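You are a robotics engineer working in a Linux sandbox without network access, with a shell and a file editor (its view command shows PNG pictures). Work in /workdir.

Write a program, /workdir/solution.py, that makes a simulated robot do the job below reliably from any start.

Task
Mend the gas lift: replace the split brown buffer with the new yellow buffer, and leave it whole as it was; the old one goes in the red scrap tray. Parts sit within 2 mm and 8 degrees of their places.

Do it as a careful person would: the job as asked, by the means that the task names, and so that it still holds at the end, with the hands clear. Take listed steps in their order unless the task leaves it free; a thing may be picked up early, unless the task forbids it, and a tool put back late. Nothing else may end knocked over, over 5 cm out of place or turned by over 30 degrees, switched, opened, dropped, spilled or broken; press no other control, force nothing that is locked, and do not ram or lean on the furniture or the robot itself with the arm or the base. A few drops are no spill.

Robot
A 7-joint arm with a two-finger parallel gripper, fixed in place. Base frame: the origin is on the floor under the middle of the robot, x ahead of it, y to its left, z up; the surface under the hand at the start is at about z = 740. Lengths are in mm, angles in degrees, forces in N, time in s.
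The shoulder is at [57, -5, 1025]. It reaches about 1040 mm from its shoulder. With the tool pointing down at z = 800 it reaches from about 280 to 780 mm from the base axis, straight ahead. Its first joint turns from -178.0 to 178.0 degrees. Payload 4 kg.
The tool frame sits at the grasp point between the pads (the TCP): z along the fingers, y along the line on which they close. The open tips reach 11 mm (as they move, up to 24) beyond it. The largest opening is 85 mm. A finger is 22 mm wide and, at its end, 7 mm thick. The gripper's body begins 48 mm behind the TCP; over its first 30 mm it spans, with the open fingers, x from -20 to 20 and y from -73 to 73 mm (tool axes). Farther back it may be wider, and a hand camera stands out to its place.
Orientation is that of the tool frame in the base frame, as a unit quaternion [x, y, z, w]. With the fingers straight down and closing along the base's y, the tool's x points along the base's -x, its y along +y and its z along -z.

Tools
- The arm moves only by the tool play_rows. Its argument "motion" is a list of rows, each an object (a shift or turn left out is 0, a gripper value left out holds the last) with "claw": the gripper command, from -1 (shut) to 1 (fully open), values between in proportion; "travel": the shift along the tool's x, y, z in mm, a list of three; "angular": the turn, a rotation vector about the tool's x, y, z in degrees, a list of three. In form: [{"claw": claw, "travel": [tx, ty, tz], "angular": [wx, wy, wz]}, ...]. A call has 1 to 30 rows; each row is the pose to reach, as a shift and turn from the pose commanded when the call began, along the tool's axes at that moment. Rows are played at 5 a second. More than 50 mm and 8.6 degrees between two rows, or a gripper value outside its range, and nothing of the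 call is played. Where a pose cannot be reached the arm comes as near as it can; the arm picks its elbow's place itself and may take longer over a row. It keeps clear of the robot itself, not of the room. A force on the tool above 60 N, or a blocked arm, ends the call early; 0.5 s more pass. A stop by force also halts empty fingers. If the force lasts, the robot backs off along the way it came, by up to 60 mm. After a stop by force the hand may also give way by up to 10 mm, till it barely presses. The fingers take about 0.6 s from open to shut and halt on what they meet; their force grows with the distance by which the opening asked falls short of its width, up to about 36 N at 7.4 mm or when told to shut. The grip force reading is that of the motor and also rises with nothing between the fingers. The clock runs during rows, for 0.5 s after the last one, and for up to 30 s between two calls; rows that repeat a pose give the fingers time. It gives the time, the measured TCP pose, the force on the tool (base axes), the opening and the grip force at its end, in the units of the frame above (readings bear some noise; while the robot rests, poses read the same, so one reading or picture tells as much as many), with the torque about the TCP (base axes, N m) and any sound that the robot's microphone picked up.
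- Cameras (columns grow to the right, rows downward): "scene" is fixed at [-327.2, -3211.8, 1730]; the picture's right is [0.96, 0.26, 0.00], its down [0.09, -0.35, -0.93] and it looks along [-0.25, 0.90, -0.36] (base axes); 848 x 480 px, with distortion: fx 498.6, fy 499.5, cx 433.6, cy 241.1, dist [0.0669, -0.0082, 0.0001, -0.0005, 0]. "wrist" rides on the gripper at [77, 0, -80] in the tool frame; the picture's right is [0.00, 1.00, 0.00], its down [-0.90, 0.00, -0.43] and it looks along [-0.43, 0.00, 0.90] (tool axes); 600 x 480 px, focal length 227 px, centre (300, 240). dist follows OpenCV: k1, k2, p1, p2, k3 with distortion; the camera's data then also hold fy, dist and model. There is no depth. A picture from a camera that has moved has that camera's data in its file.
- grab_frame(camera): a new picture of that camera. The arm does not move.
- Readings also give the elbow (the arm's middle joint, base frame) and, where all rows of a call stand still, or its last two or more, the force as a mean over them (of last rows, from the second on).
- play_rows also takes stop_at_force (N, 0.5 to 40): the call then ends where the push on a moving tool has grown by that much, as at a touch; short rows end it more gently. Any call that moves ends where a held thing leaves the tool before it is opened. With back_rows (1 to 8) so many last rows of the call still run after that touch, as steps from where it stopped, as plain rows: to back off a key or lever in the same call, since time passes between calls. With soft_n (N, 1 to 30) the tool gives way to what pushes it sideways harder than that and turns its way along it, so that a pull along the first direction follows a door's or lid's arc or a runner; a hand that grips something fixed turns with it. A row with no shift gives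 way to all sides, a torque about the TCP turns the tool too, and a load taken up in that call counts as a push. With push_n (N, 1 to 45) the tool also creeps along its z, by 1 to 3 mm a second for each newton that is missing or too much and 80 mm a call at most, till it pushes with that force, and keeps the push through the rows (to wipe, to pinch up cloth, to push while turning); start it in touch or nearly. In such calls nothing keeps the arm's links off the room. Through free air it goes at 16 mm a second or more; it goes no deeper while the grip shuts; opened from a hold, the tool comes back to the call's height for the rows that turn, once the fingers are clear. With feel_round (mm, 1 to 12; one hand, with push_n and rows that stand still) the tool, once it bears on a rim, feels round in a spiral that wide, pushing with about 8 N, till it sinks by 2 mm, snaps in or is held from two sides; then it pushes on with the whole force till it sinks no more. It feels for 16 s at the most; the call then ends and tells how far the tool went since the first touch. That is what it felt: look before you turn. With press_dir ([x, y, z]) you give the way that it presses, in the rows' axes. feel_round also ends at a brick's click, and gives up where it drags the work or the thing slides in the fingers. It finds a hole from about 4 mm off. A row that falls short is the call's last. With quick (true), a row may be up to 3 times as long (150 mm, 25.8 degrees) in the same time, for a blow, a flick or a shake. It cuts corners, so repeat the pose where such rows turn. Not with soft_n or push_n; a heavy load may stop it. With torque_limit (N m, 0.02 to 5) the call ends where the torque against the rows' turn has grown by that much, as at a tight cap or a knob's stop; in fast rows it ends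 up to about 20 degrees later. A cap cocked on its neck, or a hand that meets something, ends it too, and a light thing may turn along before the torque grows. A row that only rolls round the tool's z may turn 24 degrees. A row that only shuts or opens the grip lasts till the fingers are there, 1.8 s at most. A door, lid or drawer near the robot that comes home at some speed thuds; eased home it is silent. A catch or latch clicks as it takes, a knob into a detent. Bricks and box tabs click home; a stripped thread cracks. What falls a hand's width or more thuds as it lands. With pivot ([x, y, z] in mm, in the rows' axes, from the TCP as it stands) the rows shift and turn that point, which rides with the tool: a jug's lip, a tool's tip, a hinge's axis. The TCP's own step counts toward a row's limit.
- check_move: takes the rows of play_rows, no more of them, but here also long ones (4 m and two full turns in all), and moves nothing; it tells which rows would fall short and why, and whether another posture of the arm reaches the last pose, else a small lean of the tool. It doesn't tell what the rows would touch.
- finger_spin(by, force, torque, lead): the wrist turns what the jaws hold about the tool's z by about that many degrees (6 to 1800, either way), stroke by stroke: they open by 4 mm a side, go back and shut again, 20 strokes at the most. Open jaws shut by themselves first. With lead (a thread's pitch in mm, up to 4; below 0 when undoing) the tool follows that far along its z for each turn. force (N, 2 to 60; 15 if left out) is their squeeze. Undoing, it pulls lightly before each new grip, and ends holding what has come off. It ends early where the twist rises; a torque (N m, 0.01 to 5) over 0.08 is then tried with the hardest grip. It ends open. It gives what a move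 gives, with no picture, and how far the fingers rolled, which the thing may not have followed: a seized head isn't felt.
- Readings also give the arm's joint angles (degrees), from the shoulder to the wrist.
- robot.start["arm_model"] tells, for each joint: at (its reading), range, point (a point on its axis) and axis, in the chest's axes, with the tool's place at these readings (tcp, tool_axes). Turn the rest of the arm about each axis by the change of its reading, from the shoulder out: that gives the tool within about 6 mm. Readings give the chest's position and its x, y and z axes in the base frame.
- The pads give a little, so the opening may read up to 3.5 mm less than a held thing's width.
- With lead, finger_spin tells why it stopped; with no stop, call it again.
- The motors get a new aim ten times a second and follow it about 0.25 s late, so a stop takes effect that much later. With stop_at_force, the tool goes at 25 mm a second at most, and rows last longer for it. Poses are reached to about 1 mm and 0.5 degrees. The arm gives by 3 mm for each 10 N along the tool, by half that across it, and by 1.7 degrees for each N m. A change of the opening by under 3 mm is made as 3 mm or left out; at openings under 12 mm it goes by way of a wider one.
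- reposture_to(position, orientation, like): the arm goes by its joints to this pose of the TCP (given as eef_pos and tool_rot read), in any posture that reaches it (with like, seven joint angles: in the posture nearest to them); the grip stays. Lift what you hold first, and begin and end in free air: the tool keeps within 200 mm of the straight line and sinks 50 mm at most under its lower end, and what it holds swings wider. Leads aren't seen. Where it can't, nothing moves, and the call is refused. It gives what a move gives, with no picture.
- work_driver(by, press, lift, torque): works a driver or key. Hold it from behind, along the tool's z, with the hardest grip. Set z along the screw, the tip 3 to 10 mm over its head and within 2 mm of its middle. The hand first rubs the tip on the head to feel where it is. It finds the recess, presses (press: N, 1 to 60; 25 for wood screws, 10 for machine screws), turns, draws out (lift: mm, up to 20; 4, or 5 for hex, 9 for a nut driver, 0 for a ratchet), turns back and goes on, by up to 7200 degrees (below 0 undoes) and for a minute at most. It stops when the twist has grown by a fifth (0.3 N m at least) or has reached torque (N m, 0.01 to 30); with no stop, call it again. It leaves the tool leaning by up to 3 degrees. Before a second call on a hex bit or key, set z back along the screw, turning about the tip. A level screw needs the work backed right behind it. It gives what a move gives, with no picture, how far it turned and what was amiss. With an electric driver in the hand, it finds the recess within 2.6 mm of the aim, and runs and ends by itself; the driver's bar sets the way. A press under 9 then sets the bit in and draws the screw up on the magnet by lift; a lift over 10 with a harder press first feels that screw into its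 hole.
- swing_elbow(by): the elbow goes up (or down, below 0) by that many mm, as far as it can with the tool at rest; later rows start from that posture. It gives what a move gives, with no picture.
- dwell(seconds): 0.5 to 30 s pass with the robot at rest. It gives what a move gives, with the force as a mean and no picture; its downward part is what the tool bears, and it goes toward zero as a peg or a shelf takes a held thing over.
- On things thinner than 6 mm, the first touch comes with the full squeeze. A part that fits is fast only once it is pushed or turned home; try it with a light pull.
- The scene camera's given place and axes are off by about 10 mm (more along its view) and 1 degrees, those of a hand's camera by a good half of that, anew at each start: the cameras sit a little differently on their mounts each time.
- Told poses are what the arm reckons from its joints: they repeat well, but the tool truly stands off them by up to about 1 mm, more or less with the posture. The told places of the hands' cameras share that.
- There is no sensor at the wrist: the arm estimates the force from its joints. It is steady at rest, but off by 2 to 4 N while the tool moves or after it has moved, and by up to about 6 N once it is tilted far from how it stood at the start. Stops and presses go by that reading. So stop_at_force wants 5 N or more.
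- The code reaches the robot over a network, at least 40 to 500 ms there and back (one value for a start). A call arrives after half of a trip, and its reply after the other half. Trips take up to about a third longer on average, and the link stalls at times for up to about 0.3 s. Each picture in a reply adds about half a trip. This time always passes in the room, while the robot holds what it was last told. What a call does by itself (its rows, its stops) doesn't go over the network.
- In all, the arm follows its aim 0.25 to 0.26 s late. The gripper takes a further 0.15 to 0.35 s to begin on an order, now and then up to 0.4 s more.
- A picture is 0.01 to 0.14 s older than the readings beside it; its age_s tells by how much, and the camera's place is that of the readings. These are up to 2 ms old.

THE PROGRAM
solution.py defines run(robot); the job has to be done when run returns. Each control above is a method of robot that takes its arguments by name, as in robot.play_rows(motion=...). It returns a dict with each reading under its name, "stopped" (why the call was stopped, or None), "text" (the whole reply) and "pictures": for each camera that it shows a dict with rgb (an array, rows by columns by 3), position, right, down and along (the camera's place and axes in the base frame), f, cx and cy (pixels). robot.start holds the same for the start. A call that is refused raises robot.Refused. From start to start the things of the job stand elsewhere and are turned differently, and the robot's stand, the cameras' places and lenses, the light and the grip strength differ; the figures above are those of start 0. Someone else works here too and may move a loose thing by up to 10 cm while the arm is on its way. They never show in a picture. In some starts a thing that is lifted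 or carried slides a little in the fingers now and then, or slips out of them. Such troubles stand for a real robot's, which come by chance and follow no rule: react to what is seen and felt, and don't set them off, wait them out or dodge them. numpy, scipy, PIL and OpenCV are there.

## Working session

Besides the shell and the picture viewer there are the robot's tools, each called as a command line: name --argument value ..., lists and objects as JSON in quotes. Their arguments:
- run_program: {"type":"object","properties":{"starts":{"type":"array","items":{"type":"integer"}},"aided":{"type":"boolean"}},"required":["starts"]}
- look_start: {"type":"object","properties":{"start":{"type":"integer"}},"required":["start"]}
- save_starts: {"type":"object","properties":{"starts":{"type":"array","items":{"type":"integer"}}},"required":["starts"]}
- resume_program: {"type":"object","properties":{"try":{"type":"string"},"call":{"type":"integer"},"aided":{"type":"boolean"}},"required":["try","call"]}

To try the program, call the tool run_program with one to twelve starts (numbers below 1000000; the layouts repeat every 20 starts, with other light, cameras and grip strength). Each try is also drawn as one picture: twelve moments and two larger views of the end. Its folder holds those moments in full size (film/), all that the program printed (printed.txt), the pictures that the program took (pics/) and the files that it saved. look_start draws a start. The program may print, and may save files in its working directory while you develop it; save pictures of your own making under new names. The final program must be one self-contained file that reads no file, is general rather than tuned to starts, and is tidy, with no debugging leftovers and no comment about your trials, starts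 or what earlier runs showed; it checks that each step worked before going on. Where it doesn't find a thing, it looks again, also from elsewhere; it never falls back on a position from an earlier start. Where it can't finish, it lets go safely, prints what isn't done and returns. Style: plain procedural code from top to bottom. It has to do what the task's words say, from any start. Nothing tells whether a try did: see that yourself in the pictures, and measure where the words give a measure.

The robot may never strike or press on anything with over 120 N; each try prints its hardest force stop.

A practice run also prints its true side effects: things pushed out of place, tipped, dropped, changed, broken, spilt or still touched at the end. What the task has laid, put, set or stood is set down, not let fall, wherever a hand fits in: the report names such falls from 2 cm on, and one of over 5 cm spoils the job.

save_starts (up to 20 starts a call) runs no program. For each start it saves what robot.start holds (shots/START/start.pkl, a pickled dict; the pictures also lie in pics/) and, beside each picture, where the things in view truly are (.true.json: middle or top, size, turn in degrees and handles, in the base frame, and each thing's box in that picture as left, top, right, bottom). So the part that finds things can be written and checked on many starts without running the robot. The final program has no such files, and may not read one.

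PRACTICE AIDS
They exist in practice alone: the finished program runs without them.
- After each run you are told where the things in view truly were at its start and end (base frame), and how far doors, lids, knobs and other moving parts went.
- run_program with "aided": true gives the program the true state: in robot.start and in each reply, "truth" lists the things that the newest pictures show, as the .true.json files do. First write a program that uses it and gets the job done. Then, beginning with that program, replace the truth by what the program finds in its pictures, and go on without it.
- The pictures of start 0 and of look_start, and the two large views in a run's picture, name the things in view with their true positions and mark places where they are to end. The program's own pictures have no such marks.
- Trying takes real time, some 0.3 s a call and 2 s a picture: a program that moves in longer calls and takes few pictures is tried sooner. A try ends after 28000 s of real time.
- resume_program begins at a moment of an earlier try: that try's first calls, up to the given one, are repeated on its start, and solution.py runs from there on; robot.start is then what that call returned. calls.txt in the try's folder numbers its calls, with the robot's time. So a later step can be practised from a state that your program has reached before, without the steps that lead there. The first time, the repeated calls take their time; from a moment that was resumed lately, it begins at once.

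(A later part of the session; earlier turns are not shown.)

View /workdir/runs/002_start7/pics/000_scene.png

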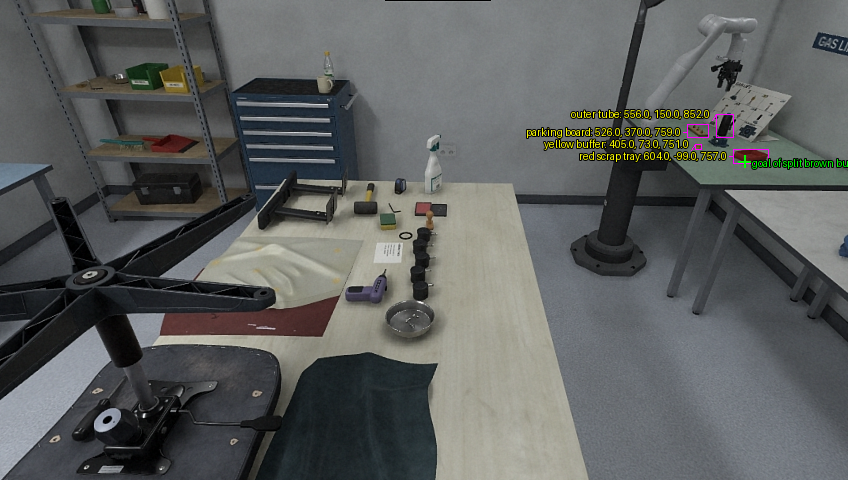

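View /workdir/runs/002_start7/pics/000_wrist.png

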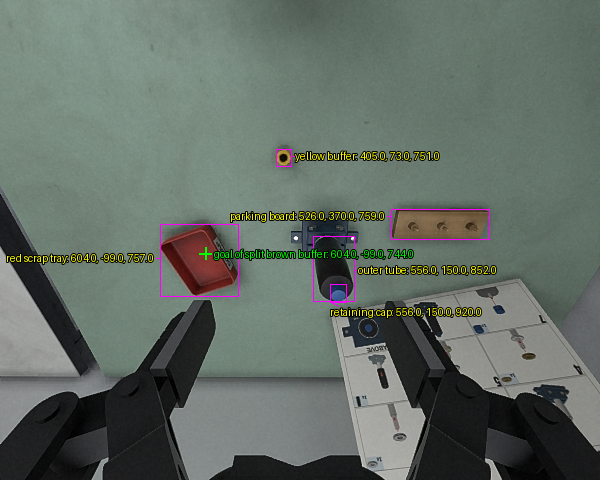

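```bash
cd /workdir; mkdir -p dev; cat > dev/lib.py <<'EOF'
import numpy as np, cv2, pickle
from scipy.spatial.transform import Rotation as Rot
np.set_printoptions(precision=2, suppress=True, linewidth=200)
DOWN = np.array([[-1.,0,0],[0,1,0],[0,0,-1]])
S = {}
def init(robot):
    S['robot']=robot; S['r']=robot.start
    S['p']=np.array(robot.start['eef_pos'],float); S['R']=Rot.from_quat(robot.start['tool_rot']).as_matrix(); S['n']=0
def ori(yaw=0,pitch=0):
    return Rot.from_euler('z',yaw,degrees=True).as_matrix()@Rot.from_euler('y',-pitch,degrees=True).as_matrix()@DOWN
def show(tag,r):
    print(tag,'t',r['t'],'p',r['eef_pos'],'F',r['wrist_force'],'T',r['ft_torque'],'w',r['gripper_width'],'g',r['grip_force'],'stop',r['stopped'],{k:v for k,v in r.items() if k not in ('t','eef_pos','wrist_force','ft_torque','gripper_width','grip_force','stopped','text','pictures','truth','elbow','chest position','chest axes','tool_rot','arm_model')})
def sync(r):
    S['r']=r; S['p']=np.array(r['eef_pos'],float); S['R']=Rot.from_quat(r['tool_rot']).as_matrix()
def move(p=None,R=None,claw=None,step=45,hold=0,tag='move',**kw):
    p0,R0=S['p'],S['R']
    p=p0 if p is None else np.array(p,float); R=R0 if R is None else R
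    d=R0.T@(p-p0); w=Rot.from_matrix(R0.T@R).as_rotvec(degrees=True)
    n=int(max(1,np.ceil(np.linalg.norm(d)/step),np.ceil(np.linalg.norm(w)/8)))
    if n+hold>30:
        move((p+p0)/2,R0@Rot.from_rotvec(w/2,degrees=True).as_matrix(),claw,step,0,tag,**kw)
        return move(p,R,claw,step,hold,tag,**kw)
    rows=[dict(travel=(d*k/n).tolist(),angular=(w*k/n).tolist()) for k in list(range(1,n+1))+[n]*hold]
    if claw is not None:
        for q in rows: q['claw']=claw
    r=S['robot'].play_rows(motion=rows,**kw)
    S['r']=r
    if r['stopped'] or 'push_n' in kw or 'soft_n' in kw: sync(r)
    else: S['p'],S['R']=p,R
    show(tag,r)
    return r
def claw_of(w): return float(np.clip(w/42.5-1,-1,1))
def snap(name=None):
    r=S['robot'].grab_frame(camera='wrist')
    return r
def cam_at(c,R):
    return np.array(c,float)-R@np.array([77,0,-80.])
EOF
cat > dev/e1.py <<'EOF'
def run(robot):
    init(robot)
    print(robot.start.get('truth'))
    r=move([500,350,1080],ori(12,25)); print(r['text']); print(r.keys(), r['pictures'].keys()); r=snap(); print(r['text'],r.keys())
    R=ori(12,25)
    for c in ([560,350,1080],[620,260,1020],[600,360,1020],[580,460,1020],[660,270,1120],[640,370,1120],[620,470,1120]):
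        move(cam_at(c,R),R); snap()
    move([450,300,1080],R)
    R=ori(0,30)
    move([450,150,1000],R); snap()
    move([470,150,900],R); snap()
    move([470,150,830],R); snap()
    move([470,150,1000],R)
    move([556,150,1000],ori()); snap()
    r=move([556,150,950],ori()); r=snap(); print(r.get('truth'))
EOF
cat dev/lib.py dev/e1.py > solution.py
```

```text
(no output)
```

run_program --starts '[7]' --aided true

```text
start 7: the program ran to its end; ended at 31 s after 28 calls; force stops 0; side effects: none; picture: runs/003_start7/film.png
truly, at the start (base frame, mm): yellow buffer middle [405.0, 73.0, 751.0], turned -37.0 degrees; outer tube middle [556.0, 150.0, 852.0], turned -90.0 degrees; retaining cap middle [556.0, 150.0, 920.0], turned -90.0 degrees; scrap top [604.0, -99.0, 744.0], turned -160.0 degrees; red scrap tray middle [604.0, -99.0, 757.0], turned -160.0 degrees; parking board middle [526.0, 370.0, 759.0], turned -90.0 degrees
truly, at the end (base frame, mm): yellow buffer middle [405.0, 73.0, 751.0], turned -37.0 degrees; outer tube middle [556.0, 150.0, 852.0], turned -90.0 degrees; retaining cap middle [556.0, 150.0, 920.0], turned -90.0 degrees; scrap top [604.0, -99.0, 744.0], turned -160.0 degrees; red scrap tray middle [604.0, -99.0, 757.0], turned -160.0 degrees; parking board middle [526.0, 370.0, 759.0], turned -90.0 degrees; leaflet middle [798.0, 403.0, 873.0], turned -76.0 degrees
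, 1073.9] F [-0.6, -0.8, 0.8] T [0.17, 0.12, 0.29] w 85.3 g 0.1 stop None {'joint angles': [-31.2, 12.8, -74.0, 102.5, 30.2, 53.5, 138.1], "joints allow a turn about the tool's z of": [330.0, -70.0]}
move t 21.0 p [468.7, 48.0, 992.4] F [-0.9, 0.2, -0.6] T [-0.13, -0.15, 0.09] w 85.3 g 0.0 stop None {'joint angles': [-61.4, 7.2, -76.0, 124.6, 30.4, 26.3, 143.2], "joints allow a turn about the tool's z of": [330.0, -70.0]}
move t 23.1 p [489.7, 49.8, 892.8] F [-0.6, -1.4, 2.5] T [0.06, -0.03, 0.25] w 85.3 g 0.2 stop None {'joint angles': [-19.0, 20.0, -35.7, 132.3, 89.3, 17.2, 83.6], "joints allow a turn about the tool's z of": [260.0, -90.0]}
move t 24.7 p [490.7, 49.9, 823.7] F [-0.7, -1.3, 0.8] T [0.3, -0.17, 0.28] w 85.3 g 0.0 stop None {'joint angles': [-22.8, 37.5, -44.8, 136.2, 120.5, 34.4, 55.2], "joints allow a turn about the tool's z of": [250.0, -180.0]}
move t 27.2 p [488.3, 48.9, 993.6] F [-1.8, -1.4, -1.3] T [0.04, -0.38, 0.06] w 85.3 g 0.1 stop None {'joint angles': [-56.6, 14.9, -77.5, 121.7, 46.0, 32.4, 128.5], "joints allow a turn about the tool's z of": [330.0, -70.0]}
move t 29.6 p [574.6, 47.8, 995.2] F [-0.1, -0.6, 0.3] T [0.02, -0.2, 0.07] w 85.3 g 0.0 stop None {'joint angles': [-25.2, 42.7, -60.6, 74.1, 36.3, 82.5, 147.9], "joints allow a turn about the tool's z of": [360.0, -40.0]}
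move t 30.9 p [575.4, 48.2, 944.2] F [-1.2, -0.1, 1.2] T [-0.21, -0.11, 0.25] w 85.3 g 0.0 stop None {'joint angles': [-25.2, 45.4, -58.7, 79.6, 38.6, 75.7, 145.6], "joints allow a turn about the tool's z of": [360.0, -40.0]}
[{'name': 'yellow buffer', 'centre': [405.0, 73.0, 751.0], 'size': [24.0, 24.0, 22.0], 'yaw': -37.0, 'tilt': 0, 'foot_top_z': [740.0, 762.0]}, {'name': 'outer tube', 'centre': [556.0, 150.0, 852.0], 'size': [50.0, 50.0, 120.0], 'yaw': -90.0, 'tilt': 0, 'foot_top_z': [792.0, 912.0]}, {'name': 'retaining cap', 'centre': [556.0, 150.0, 920.0], 'size': [19.0, 19.0, 14.0], 'yaw': -90.0, 'tilt': 0, 'foot_top_z': [913.0, 927.0]}, {'name': 'scrap', 'top': [604.0, -99.0, 744.0], 'size': [124.0, 94.0], 'yaw': -160.0}, {'name': 'red scrap tray', 'centre': [604.0, -99.0, 757.0], 'size': [130.0, 100.0, 35.0], 'yaw': -160.0, 'tilt': 0, 'foot_top_z': [740.0, 775.0]}, {'name': 'parking board', 'centre': [526.0, 370.0, 759.0], 'size': [170.0, 56.0, 38.0], 'yaw': -90.0, 'tilt': 0, 'foot_top_z': [740.0, 778.0]}, {'name': 'leaflet', 'centre': [798.0, 403.0, 873.0], 'size': [420.0, 193.0, 265.0], 'yaw': -76.0, 'tilt': 0, 'foot_top_z': [740.0, 1005.0]}]
```

```bash
cd /workdir; cut -c1-330 runs/003_start7/printed.txt; ls runs/003_start7 runs/003_start7/pics; cat runs/003_start7/calls.txt | cut -c1-250
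```

```text
[{'name': 'yellow buffer', 'centre': [405.0, 73.0, 751.0], 'size': [24.0, 24.0, 22.0], 'yaw': -37.0, 'tilt': 0, 'foot_top_z': [740.0, 762.0]}, {'name': 'outer tube', 'centre': [556.0, 150.0, 852.0], 'size': [50.0, 50.0, 120.0], 'yaw': -90.0, 'tilt': 0, 'foot_top_z': [792.0, 912.0]}, {'name': 'retaining cap', 'centre': [556.0, 15
move t 1.8 p [500.1, 350.6, 1079.7] F [-1.2, -1.5, -0.2] T [0.12, -0.31, 0.14] w 85.3 g 0.2 stop None {'joint angles': [12.0, 29.2, -56.0, 80.0, 45.7, 70.1, 119.6], "joints allow a turn about the tool's z of": [320.0, -60.0]}
t: 1.8
eef_pos: [500.1, 350.6, 1079.7]
tool_rot: [-0.102, 0.971, 0.021, 0.214]
wrist_force: [-1.2, -1.5, -0.2]
ft_torque: [0.12, -0.31, 0.14]
gripper_width: 85.3
grip_force: 0.2
joint angles: [12.0, 29.2, -56.0, 80.0, 45.7, 70.1, 119.6]
elbow: [258.0, 34.0, 1395.0]
joints allow a turn about the tool's z of: [320.0, -60.0]
chest position: [0.1, 0.0, 1024.9]
chest axes: [[1.0, 0.0, 0.0], [0.0, 1.0, 0.0], [0.0, 0.0, 1.0]]
dict_keys(['stopped', 'text', 't', 'eef_pos', 'tool_rot', 'wrist_force', 'ft_torque', 'gripper_width', 'grip_force', 'joint angles', 'elbow', "joints allow a turn about the tool's z of", 'chest position', 'chest axes', 'truth', 'pictures']) dict_keys([])
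taken dict_keys(['stopped', 'text', 'taken', 'truth', 'pictures'])
move t 3.6 p [662.2, 371.4, 1039.6] F [-0.2, 0.1, -0.1] T [-0.03, -0.05, 0.07] w 85.3 g 0.0 stop None {'joint angles': [16.9, 48.3, -50.8, 52.6, 52.7, 73.6, 134.8], "joints allow a turn about the tool's z of": [340.0, -40.0]}
move t 5.1 p [721.6, 281.7, 979.3] F [-2.1, -1.1, 1.6] T [0.01, -0.21, 0.01] w 85.3 g 0.1 stop None {'joint angles': [4.9, 51.3, -50.6, 59.7, 52.9, 63.4, 140.5], "joints allow a turn about the tool's z of": [360.0, -40.0]}
move t 6.7 p [702.2, 381.6, 980.1] F [-1.3, -1.3, 1.2] T [0.21, -0.3, 0.04] w 85.3 g 0.1 stop None {'joint angles': [18.4, 55.3, -48.4, 48.9, 55.2, 69.4, 135.7], "joints allow a turn about the tool's z of": [350.0, -40.0]}
move t 8.9 p [682.7, 480.3, 980.9] F [-1.0, -0.6, 0.4] T [-0.13, -0.24, 0.16] w 85.3 g 0.0 stop None {'joint angles': [33.5, 62.3, -44.9, 28.7, 55.6, 77.2, 137.5], "joints allow a turn about the tool's z of": [320.0, -40.0]}
move t 11.8 p [761.2, 292.7, 1079.6] F [-1.4, -0.7, 0.2] T [-0.18, -0.3, 0.13] w 85.3 g 0.0 stop None {'joint angles': [15.5, 55.4, -50.4, 26.0, 51.3, 83.3, 156.9], "joints allow a turn about the tool's z of": [340.0, -20.0]}
move t 14.2 p [742.8, 378.6, 1079.3] F [-0.7, -1.0, -0.8] T [0.04, -0.28, 0.23] w 85.3 g 0.1 stop None {'joint angles': [31.3, 62.6, -45.5, 3.6, 53.3, 91.0, 160.0], 'out of reach, approached as far as the arm can': 'row 3 (row 3: joint 4 at its end (1 is at the shoulder); short by 12.0 mm and 0.0 degrees)', "joints allow a turn 
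move t 16.1 p [738.3, 390.0, 1078.7] F [-0.9, -0.4, 0.9] T [-0.21, -0.16, 0.16] w 85.3 g 0.1 stop None {'joint angles': [33.2, 63.4, -44.9, 1.1, 53.6, 91.6, 160.1], 'out of reach, approached as far as the arm can': 'row 1 (row 1: joint 4 at its end (1 is at the shoulder); short by 23.0 mm and 0.0 degrees)', "joints allow a turn 
move t 19.5 p [467.3, 197.6, 1073.9] F [-0.6, -0.8, 0.8] T [0.17, 0.12, 0.29] w 85.3 g 0.1 stop None {'joint angles': [-31.2, 12.8, -74.0, 102.5, 30.2, 53.5, 138.1], "joints allow a turn about the tool's z of": [330.0, -70.0]}
move t 21.0 p [468.7, 48.0, 992.4] F [-0.9, 0.2, -0.6] T [-0.13, -0.15, 0.09] w 85.3 g 0.0 stop None {'joint angles': [-61.4, 7.2, -76.0, 124.6, 30.4, 26.3, 143.2], "joints allow a turn about the tool's z of": [330.0, -70.0]}
move t 23.1 p [489.7, 49.8, 892.8] F [-0.6, -1.4, 2.5] T [0.06, -0.03, 0.25] w 85.3 g 0.2 stop None {'joint angles': [-19.0, 20.0, -35.7, 132.3, 89.3, 17.2, 83.6], "joints allow a turn about the tool's z of": [260.0, -90.0]}
move t 24.7 p [490.7, 49.9, 823.7] F [-0.7, -1.3, 0.8] T [0.3, -0.17, 0.28] w 85.3 g 0.0 stop None {'joint angles': [-22.8, 37.5, -44.8, 136.2, 120.5, 34.4, 55.2], "joints allow a turn about the tool's z of": [250.0, -180.0]}
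move t 27.2 p [488.3, 48.9, 993.6] F [-1.8, -1.4, -1.3] T [0.04, -0.38, 0.06] w 85.3 g 0.1 stop None {'joint angles': [-56.6, 14.9, -77.5, 121.7, 46.0, 32.4, 128.5], "joints allow a turn about the tool's z of": [330.0, -70.0]}
move t 29.6 p [574.6, 47.8, 995.2] F [-0.1, -0.6, 0.3] T [0.02, -0.2, 0.07] w 85.3 g 0.0 stop None {'joint angles': [-25.2, 42.7, -60.6, 74.1, 36.3, 82.5, 147.9], "joints allow a turn about the tool's z of": [360.0, -40.0]}
move t 30.9 p [575.4, 48.2, 944.2] F [-1.2, -0.1, 1.2] T [-0.21, -0.11, 0.25] w 85.3 g 0.0 stop None {'joint angles': [-25.2, 45.4, -58.7, 79.6, 38.6, 75.7, 145.6], "joints allow a turn about the tool's z of": [360.0, -40.0]}
[{'name': 'yellow buffer', 'centre': [405.0, 73.0, 751.0], 'size': [24.0, 24.0, 22.0], 'yaw': -37.0, 'tilt': 0, 'foot_top_z': [740.0, 762.0]}, {'name': 'outer tube', 'centre': [556.0, 150.0, 852.0], 'size': [50.0, 50.0, 120.0], 'yaw': -90.0, 'tilt': 0, 'foot_top_z': [792.0, 912.0]}, {'name': 'retaining cap', 'centre': [556.0, 15
runs/003_start7:
calls.txt
film
film.png
pics
printed.txt
solution.py

runs/003_start7/pics:
000_scene.json
000_scene.png
000_wrist.json
000_wrist.png
002_wrist.json
002_wrist.png
004_wrist.json
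004_wrist.png
007_wrist.json
007_wrist.png
009_wrist.json
009_wrist.png
011_wrist.json
011_wrist.png
014_wrist.json
014_wrist.png
016_wrist.json
016_wrist.png
018_wrist.json
018_wrist.png
022_wrist.json
022_wrist.png
024_wrist.json
024_wrist.png
027_wrist.json
027_wrist.png
030_wrist.json
030_wrist.png
033_wrist.json
033_wrist.png
1 1.8 s play_rows
2 2.0 s grab_frame
3 3.6 s play_rows
4 3.7 s grab_frame
5 5.1 s play_rows
6 5.3 s grab_frame
7 6.7 s play_rows
8 6.8 s grab_frame
9 8.9 s play_rows
10 9.1 s grab_frame
11 11.8 s play_rows
12 12.0 s grab_frame
13 14.2 s play_rows
14 14.4 s grab_frame
15 16.1 s play_rows
16 16.3 s grab_frame
17 19.5 s play_rows
18 21.0 s play_rows
19 21.2 s grab_frame
20 23.1 s play_rows
21 23.3 s grab_frame
22 24.7 s play_rows
23 24.9 s grab_frame
24 27.2 s play_rows
25 29.6 s play_rows
26 29.8 s grab_frame
27 30.9 s play_rows
28 31.1 s grab_frame
```

View /workdir/runs/003_start7/film.png

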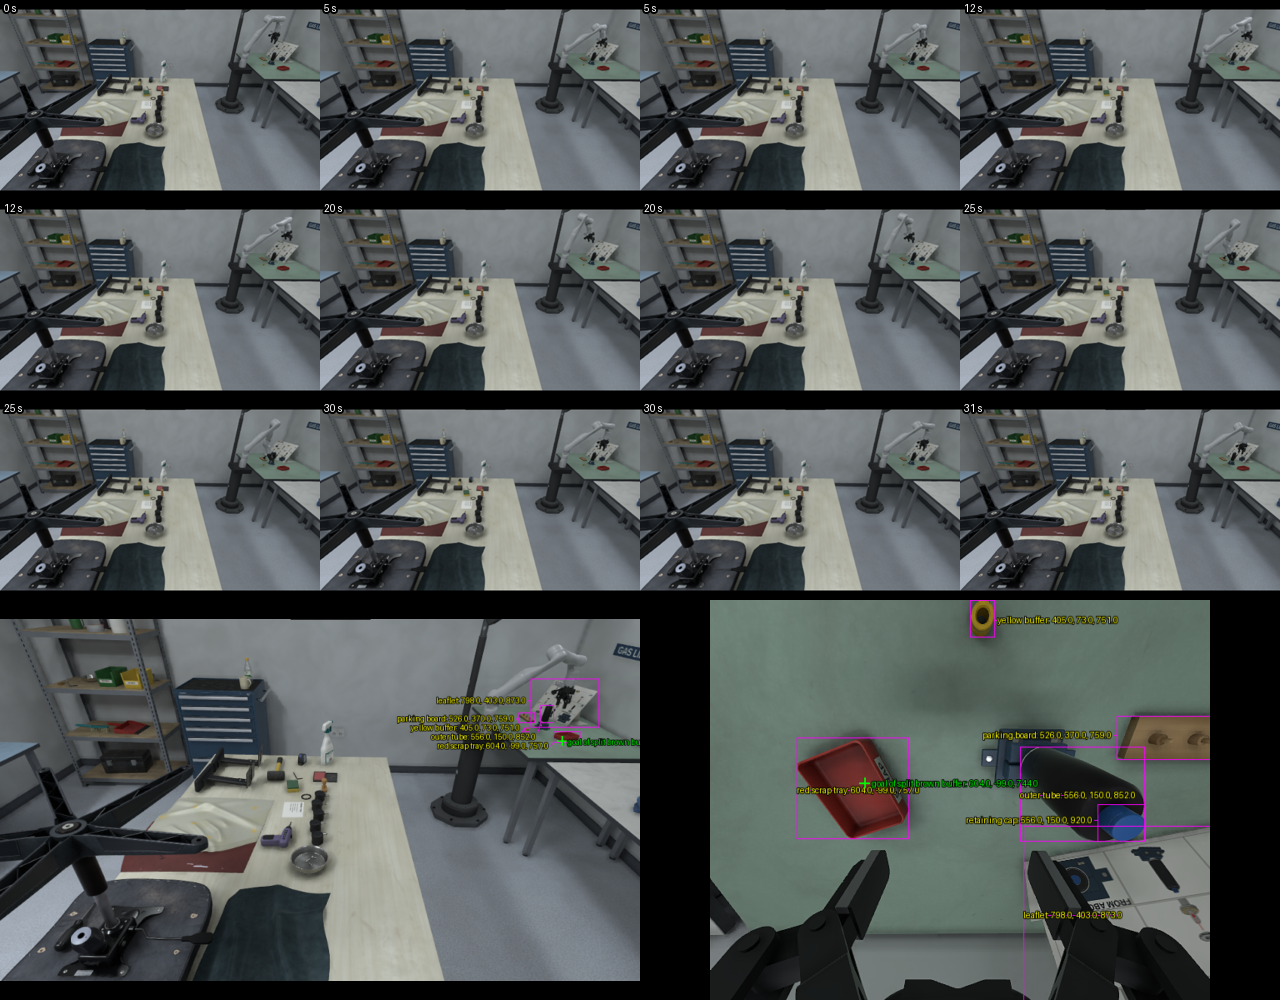

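```bash
cd /workdir; cat > dev/mont.py <<'EOF'
import sys,numpy as np
from PIL import Image, ImageDraw
# usage: mont.py out cols scale rot crop files...
out,cols,sc,rot,crop=sys.argv[1],int(sys.argv[2]),float(sys.argv[3]),int(sys.argv[4]),sys.argv[5]
ims=[]
for f in sys.argv[6:]:
    im=Image.open(f).convert('RGB')
    if crop!='-': im=im.crop(tuple(map(int,crop.split(','))))
    im=im.rotate(rot,expand=True)
    im=im.resize((int(im.width*sc),int(im.height*sc)),Image.BICUBIC)
    ImageDraw.Draw(im).text((3,3),'/'.join(f.split('/')[-3::2]),fill=(255,255,0))
    ims.append(im)
w,h=ims[0].size; rows=-(-len(ims)//cols)
M=Image.new('RGB',(w*cols,h*rows))
for i,im in enumerate(ims): M.paste(im,(i%cols*w,i//cols*h))
M.save(out)
EOF
P=runs/003_start7/pics; python3 dev/mont.py pics/a.png 1 3 180 - $P/004_wrist.png;  python3 dev/mont.py pics/b.png 2 1.6 180 - $P/007_wrist.png $P/009_wrist.png $P/011_wrist.png $P/014_wrist.png
```

```text
(no output)
```

View /workdir/pics/a.png

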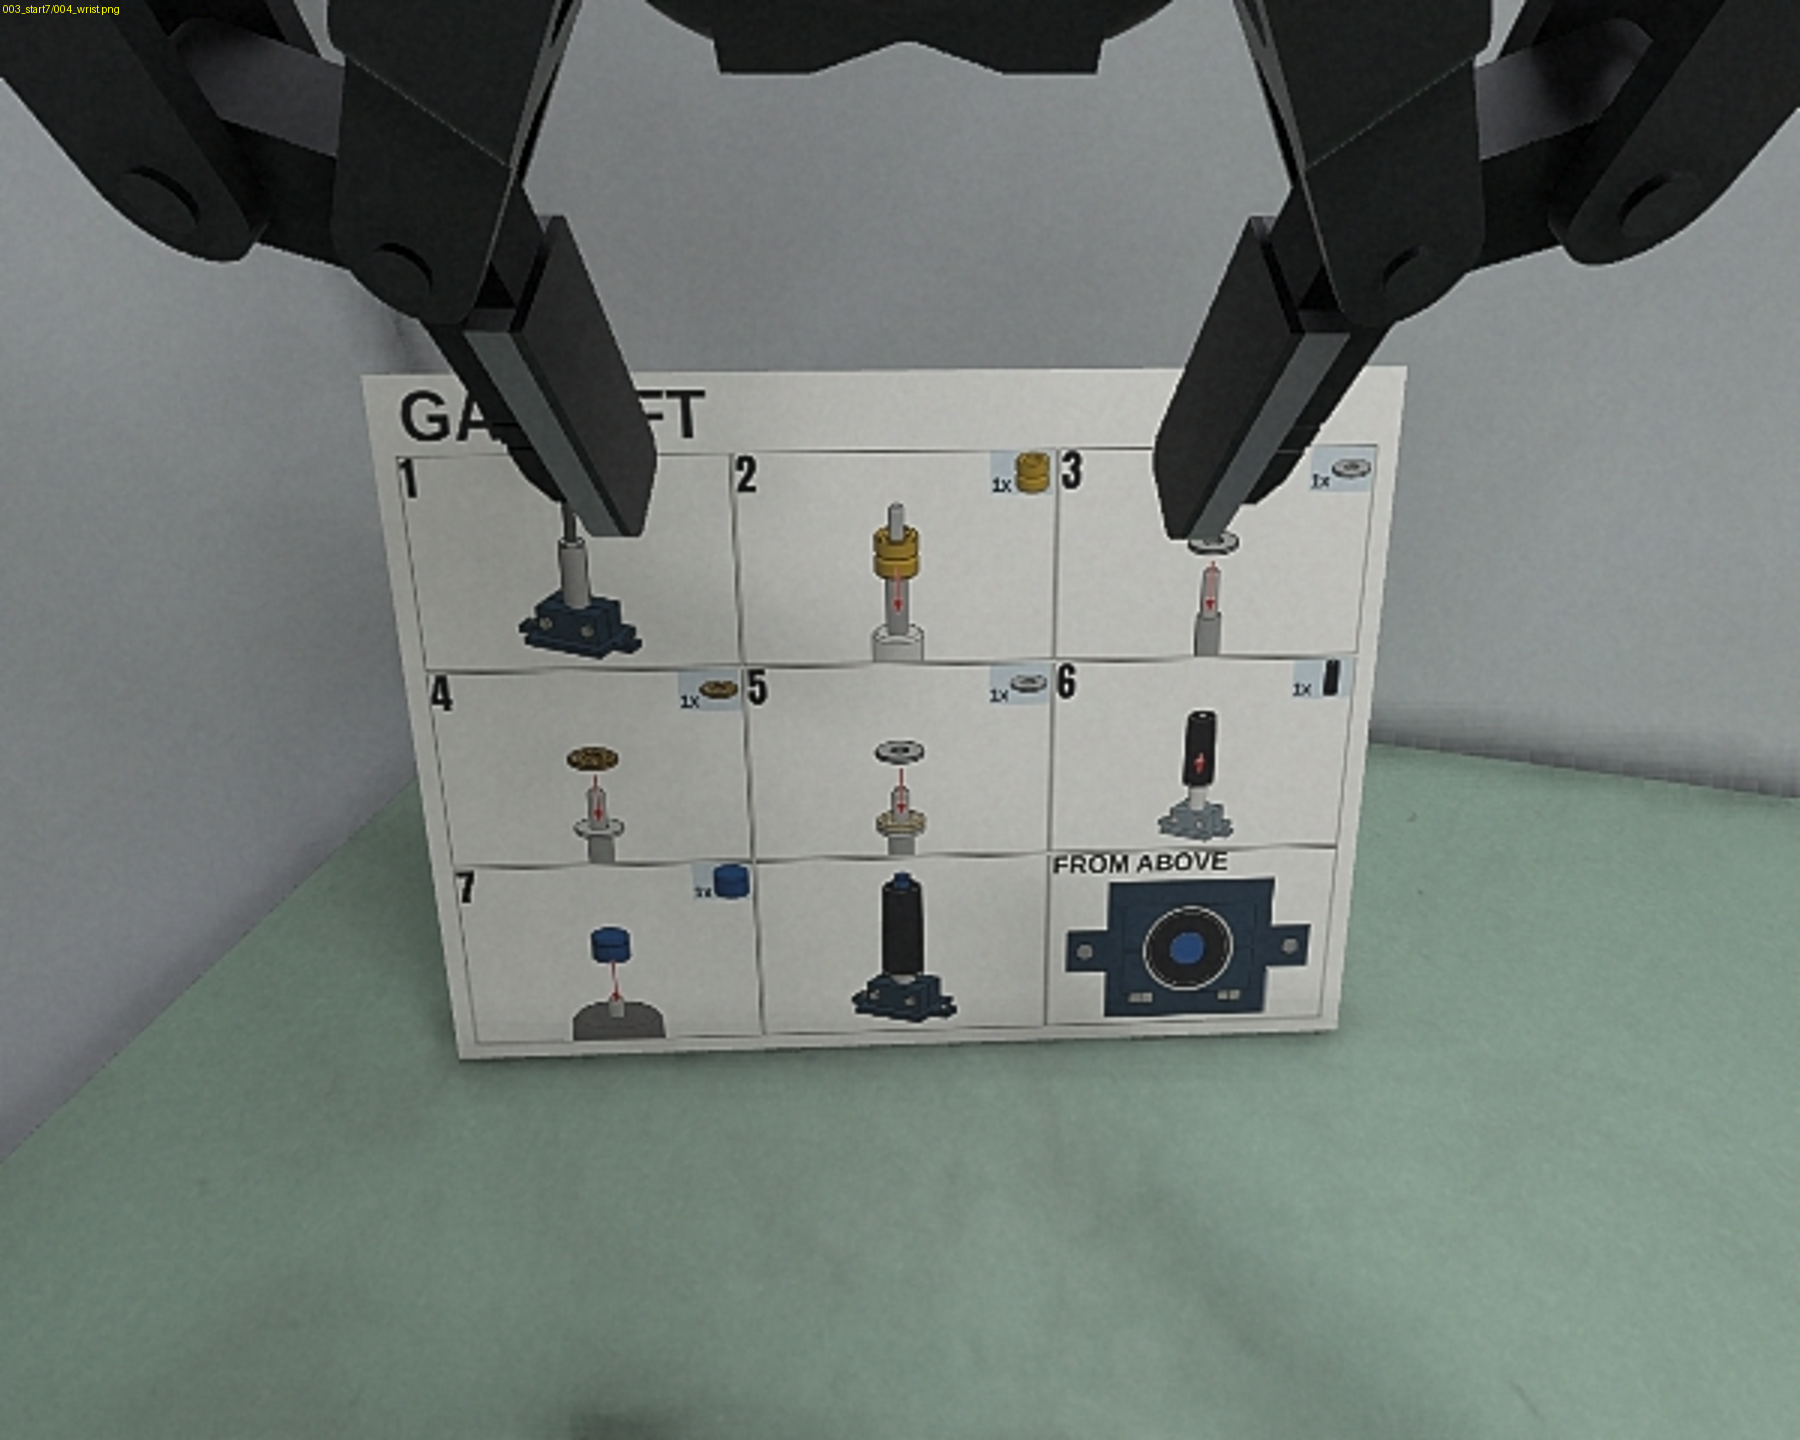

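View /workdir/pics/b.png

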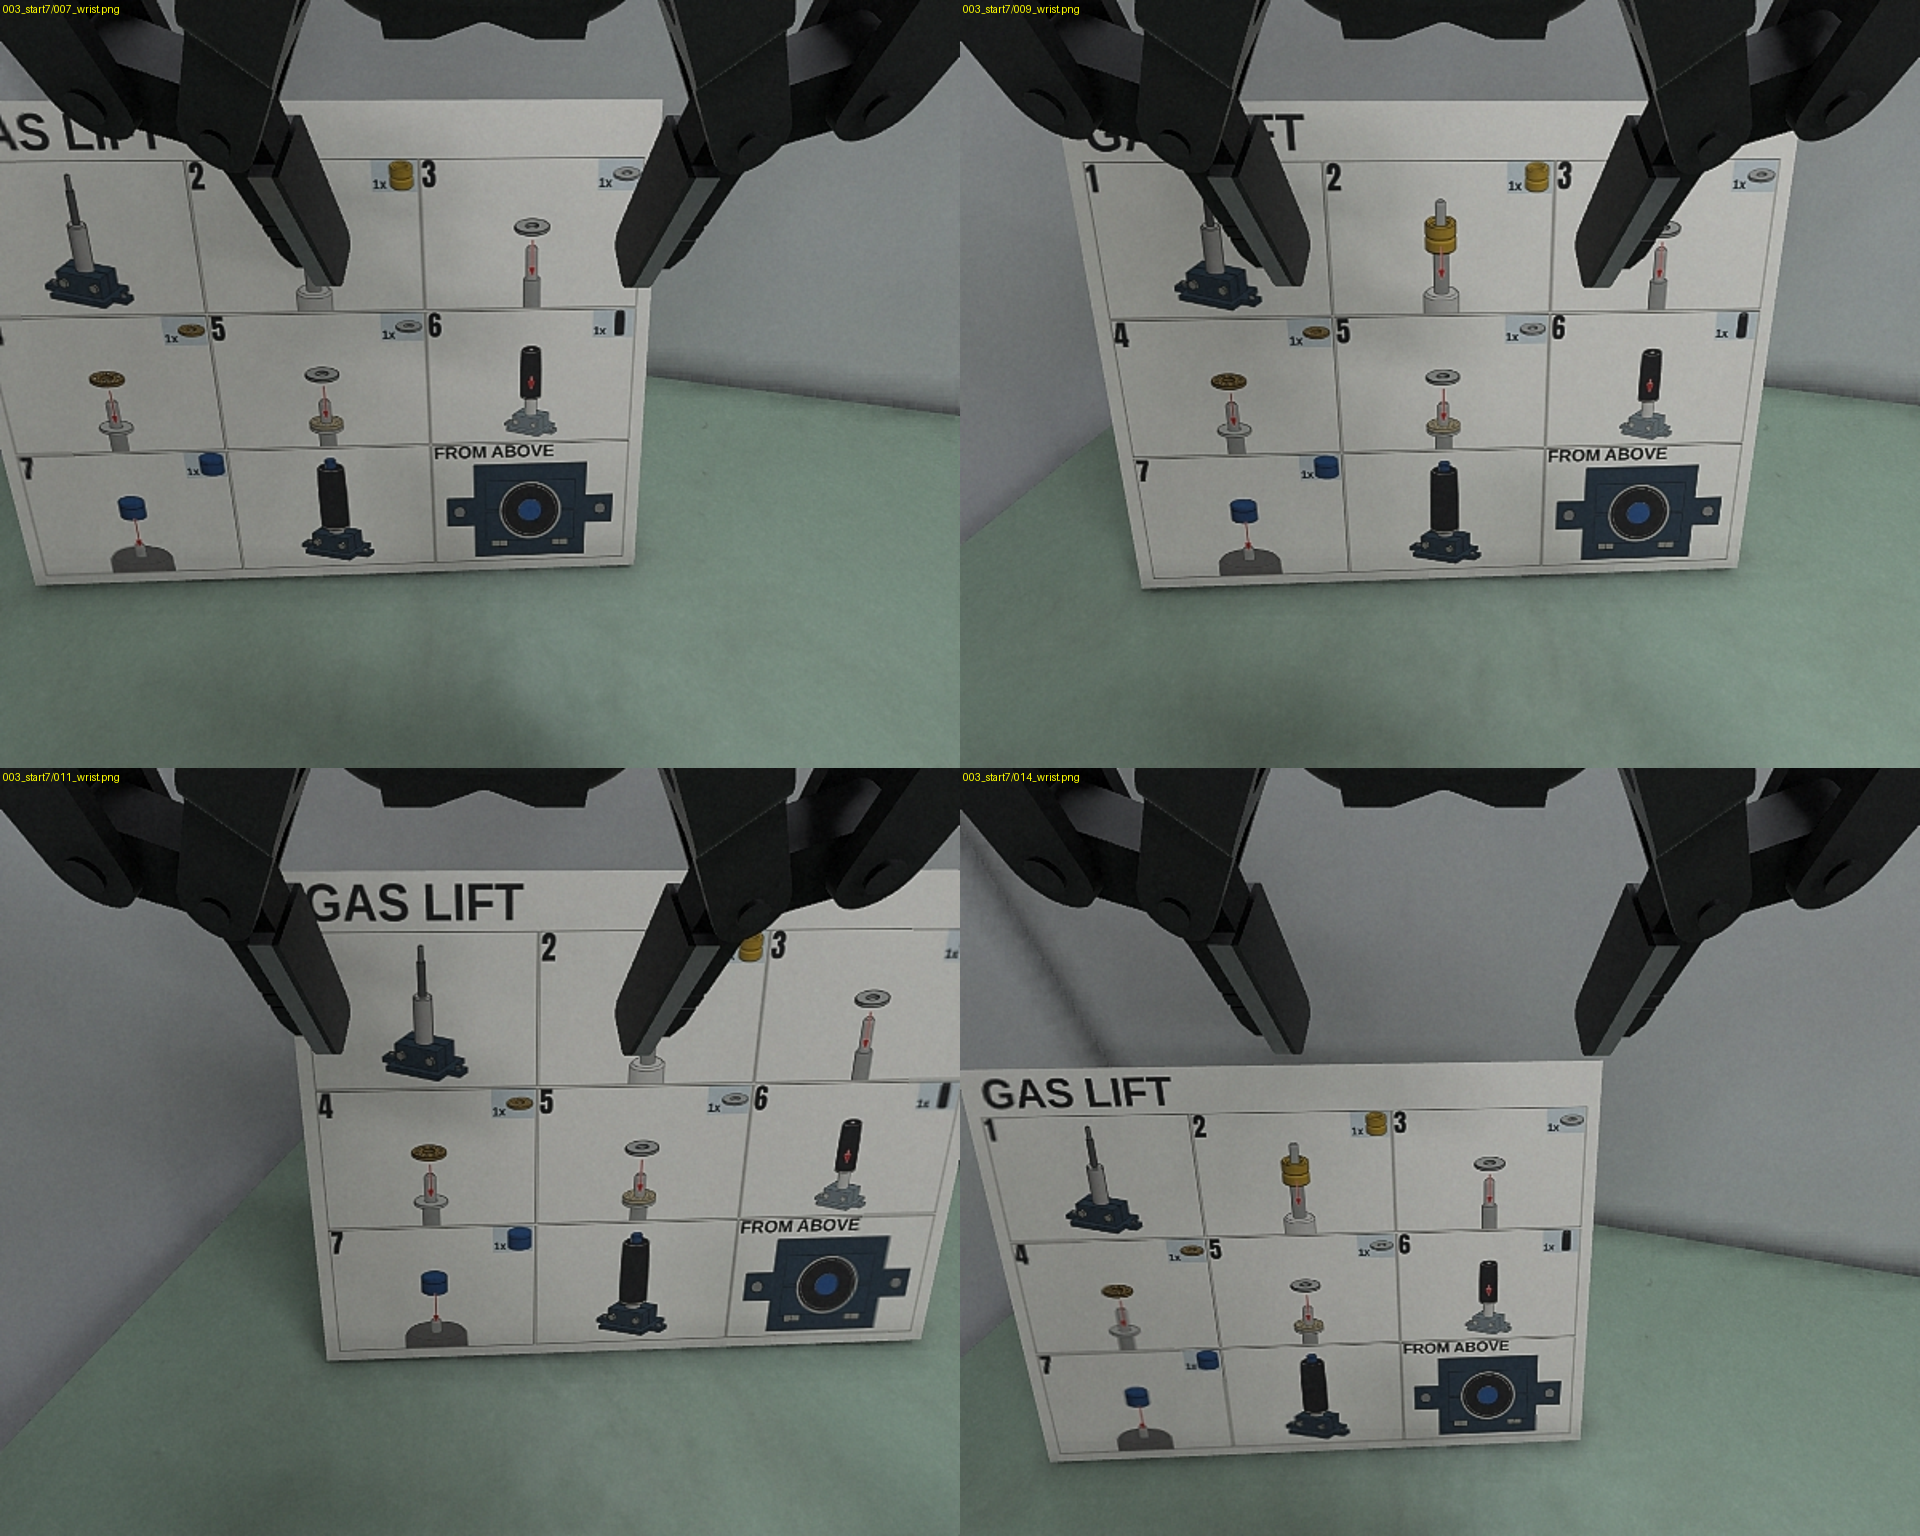

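```bash
cd /workdir; python3 - <<'EOF'
s=open('dev/lib.py').read()
s=s.replace("if r['stopped'] or 'push_n'","if r['stopped'] or any('out of reach' in k for k in r) or 'push_n'")
s=s.replace("'tool_rot','arm_model')","'tool_rot','arm_model','joint angles',\"joints allow a turn about the tool's z of\")")
s+='''
def truth(r):
    for o in r.get('truth',[]):
        print('   ',o['name'],o.get('centre',o.get('top')),o['size'],o.get('tilt'),o.get('foot_top_z'))
def grip(w,hold=0):
    return move(claw=claw_of(w),tag=f'grip {w}',hold=hold)
'''
open('dev/lib.py','w').write(s)
EOF
cat > dev/e2.py <<'EOF'
def run(robot):
    init(robot)
    move([556,150,1000],ori(),claw=claw_of(40)); snap()
    move([556,150,939]); snap()
    grip(0,2); snap()
    for z in (941,943,945,947,949,952,956,960): move([556,150,z],step=2,hold=1)
    move([556,150,990],step=10); truth(snap())
    move([440,250,990]); move([440,250,775]); move([440,250,760],step=2,stop_at_force=6); truth(snap())
    grip(40); move([440,250,1000]); move([556,150,1000],claw=1); truth(snap())
    move([556,150,950]); snap()
    move([556,150,895]); snap()
    grip(0,2); snap()
    move([556,150,915],step=5); move([556,150,1050],step=20); truth(snap())
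    move([420,160,1050]); move([420,160,855]); move([420,160,835],step=2,stop_at_force=6); snap()
    grip(85); move([420,160,1000]); truth(snap()); move([556,150,1000]); truth(snap())
    move([556,150,950]); truth(snap())
    move([556,150,920]); truth(snap())
    move([556,150,1000],ori(60,40))
    R=ori(60,40)
    move(np.array([556,150,890])-R[:,2]*60,R); truth(snap())
    move(np.array([556,150,880])-R[:,2]*30,R); truth(snap())
    move([556,150,1030],ori())
    move([526,370,1000]); move([526,370,850]); truth(snap()); move([526,370,800]); snap(); move([526,370,1000])
EOF
cat dev/lib.py dev/e2.py > solution.py
```

```text
(no output)
```

run_program --starts '[7]' --aided true

```text
start 7: the program ran to its end; ended at 67 s after 58 calls; force stops 0; side effects: none; picture: runs/004_start7/film.png
truly, at the start (base frame, mm): yellow buffer middle [405.0, 73.0, 751.0], turned -37.0 degrees; outer tube middle [556.0, 150.0, 852.0], turned -90.0 degrees; retaining cap middle [556.0, 150.0, 920.0], turned -90.0 degrees; scrap top [604.0, -99.0, 744.0], turned -160.0 degrees; red scrap tray middle [604.0, -99.0, 757.0], turned -160.0 degrees; parking board middle [526.0, 370.0, 759.0], turned -90.0 degrees
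truly, at the end (base frame, mm): yellow buffer middle [405.0, 73.0, 751.0], turned -37.0 degrees; bearing washer middle [556.0, 150.0, 901.0], turned -89.0 degrees; ball cage middle [556.0, 150.0, 904.0], turned -88.0 degrees; outer tube middle [421.0, 160.0, 800.0], turned -90.0 degrees; retaining cap middle [442.0, 250.0, 747.0], turned -90.0 degrees; split brown buffer middle [556.0, 150.0, 861.0], turned -90.0 degrees; scrap top [604.0, -99.0, 744.0], turned -160.0 degrees; parking board middle [526.0, 370.0, 759.0], turned -90.0 degrees; leaflet middle [798.0, 403.0, 873.0], turned -76.0 degrees
, -0.04] w 85.3 g 0.0 stop None {}
move t 56.0 p [535.6, 117.6, 935.2] F [-0.7, 0.2, -0.3] T [-0.11, 0.1, -0.09] w 85.3 g 0.0 stop None {}
    yellow buffer [405.0, 73.0, 751.0] [24.0, 24.0, 22.0] 0 [740.0, 762.0]
    bearing washer [556.0, 150.0, 901.0] [24.0, 24.0, 2.0] 0 [900.0, 902.0]
    ball cage [556.0, 150.0, 904.0] [24.0, 24.0, 4.0] 0 [902.0, 906.0]
    outer tube [421.0, 160.0, 800.0] [50.0, 50.0, 120.0] 0 [740.0, 860.0]
    retaining cap [442.0, 250.0, 747.0] [19.0, 19.0, 14.0] 0 [740.0, 754.0]
    split brown buffer [556.0, 150.0, 861.0] [24.0, 24.0, 22.0] 0 [850.0, 872.0]
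    red scrap tray [604.0, -99.0, 757.0] [130.0, 100.0, 35.0] 0 [740.0, 775.0]
    parking board [526.0, 370.0, 759.0] [170.0, 56.0, 38.0] 0 [740.0, 778.0]
    leaflet [798.0, 403.0, 873.0] [420.0, 193.0, 265.0] 0 [740.0, 1005.0]
move t 57.9 p [546.3, 133.2, 902.6] F [-1.0, -0.7, -0.3] T [0.06, 0.09, -0.05] w 85.3 g 0.1 stop None {}
    yellow buffer [405.0, 73.0, 751.0] [24.0, 24.0, 22.0] 0 [740.0, 762.0]
    bearing washer [556.0, 150.0, 901.0] [24.0, 24.0, 2.0] 0 [900.0, 902.0]
    ball cage [556.0, 150.0, 904.0] [24.0, 24.0, 4.0] 0 [902.0, 906.0]
    outer tube [421.0, 160.0, 800.0] [50.0, 50.0, 120.0] 0 [740.0, 860.0]
    retaining cap [442.0, 250.0, 747.0] [19.0, 19.0, 14.0] 0 [740.0, 754.0]
    split brown buffer [556.0, 150.0, 861.0] [24.0, 24.0, 22.0] 0 [850.0, 872.0]
    parking board [526.0, 370.0, 759.0] [170.0, 56.0, 38.0] 0 [740.0, 778.0]
    red scrap tray [604.0, -99.0, 757.0] [130.0, 100.0, 35.0] 0 [740.0, 775.0]
    leaflet [798.0, 403.0, 873.0] [420.0, 193.0, 265.0] 0 [740.0, 1005.0]
move t 60.8 p [555.4, 150.1, 1030.0] F [1.1, -1.5, -0.3] T [0.06, 0.15, 0.15] w 85.3 g 0.0 stop None {}
move t 62.5 p [525.1, 370.4, 999.5] F [0.0, -1.3, 0.8] T [0.14, 0.08, 0.01] w 85.3 g 0.0 stop None {}
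move t 64.0 p [525.5, 370.7, 850.1] F [0.6, -1.4, 1.1] T [0.07, 0.18, 0.15] w 85.3 g 0.1 stop None {}
    yellow buffer [405.0, 73.0, 751.0] [24.0, 24.0, 22.0] 0 [740.0, 762.0]
    outer tube [421.0, 160.0, 800.0] [50.0, 50.0, 120.0] 0 [740.0, 860.0]
    retaining cap [442.0, 250.0, 747.0] [19.0, 19.0, 14.0] 0 [740.0, 754.0]
    parking board [526.0, 370.0, 759.0] [170.0, 56.0, 38.0] 0 [740.0, 778.0]
    leaflet [798.0, 403.0, 873.0] [420.0, 193.0, 265.0] 0 [740.0, 1005.0]
move t 65.3 p [524.9, 370.7, 799.3] F [0.2, -0.9, 1.7] T [-0.06, 0.1, 0.18] w 85.3 g 0.2 stop None {}
move t 67.2 p [524.5, 370.4, 1000.8] F [0.4, -0.7, 0.0] T [-0.04, 0.16, 0.11] w 85.3 g 0.1 stop None {}
```

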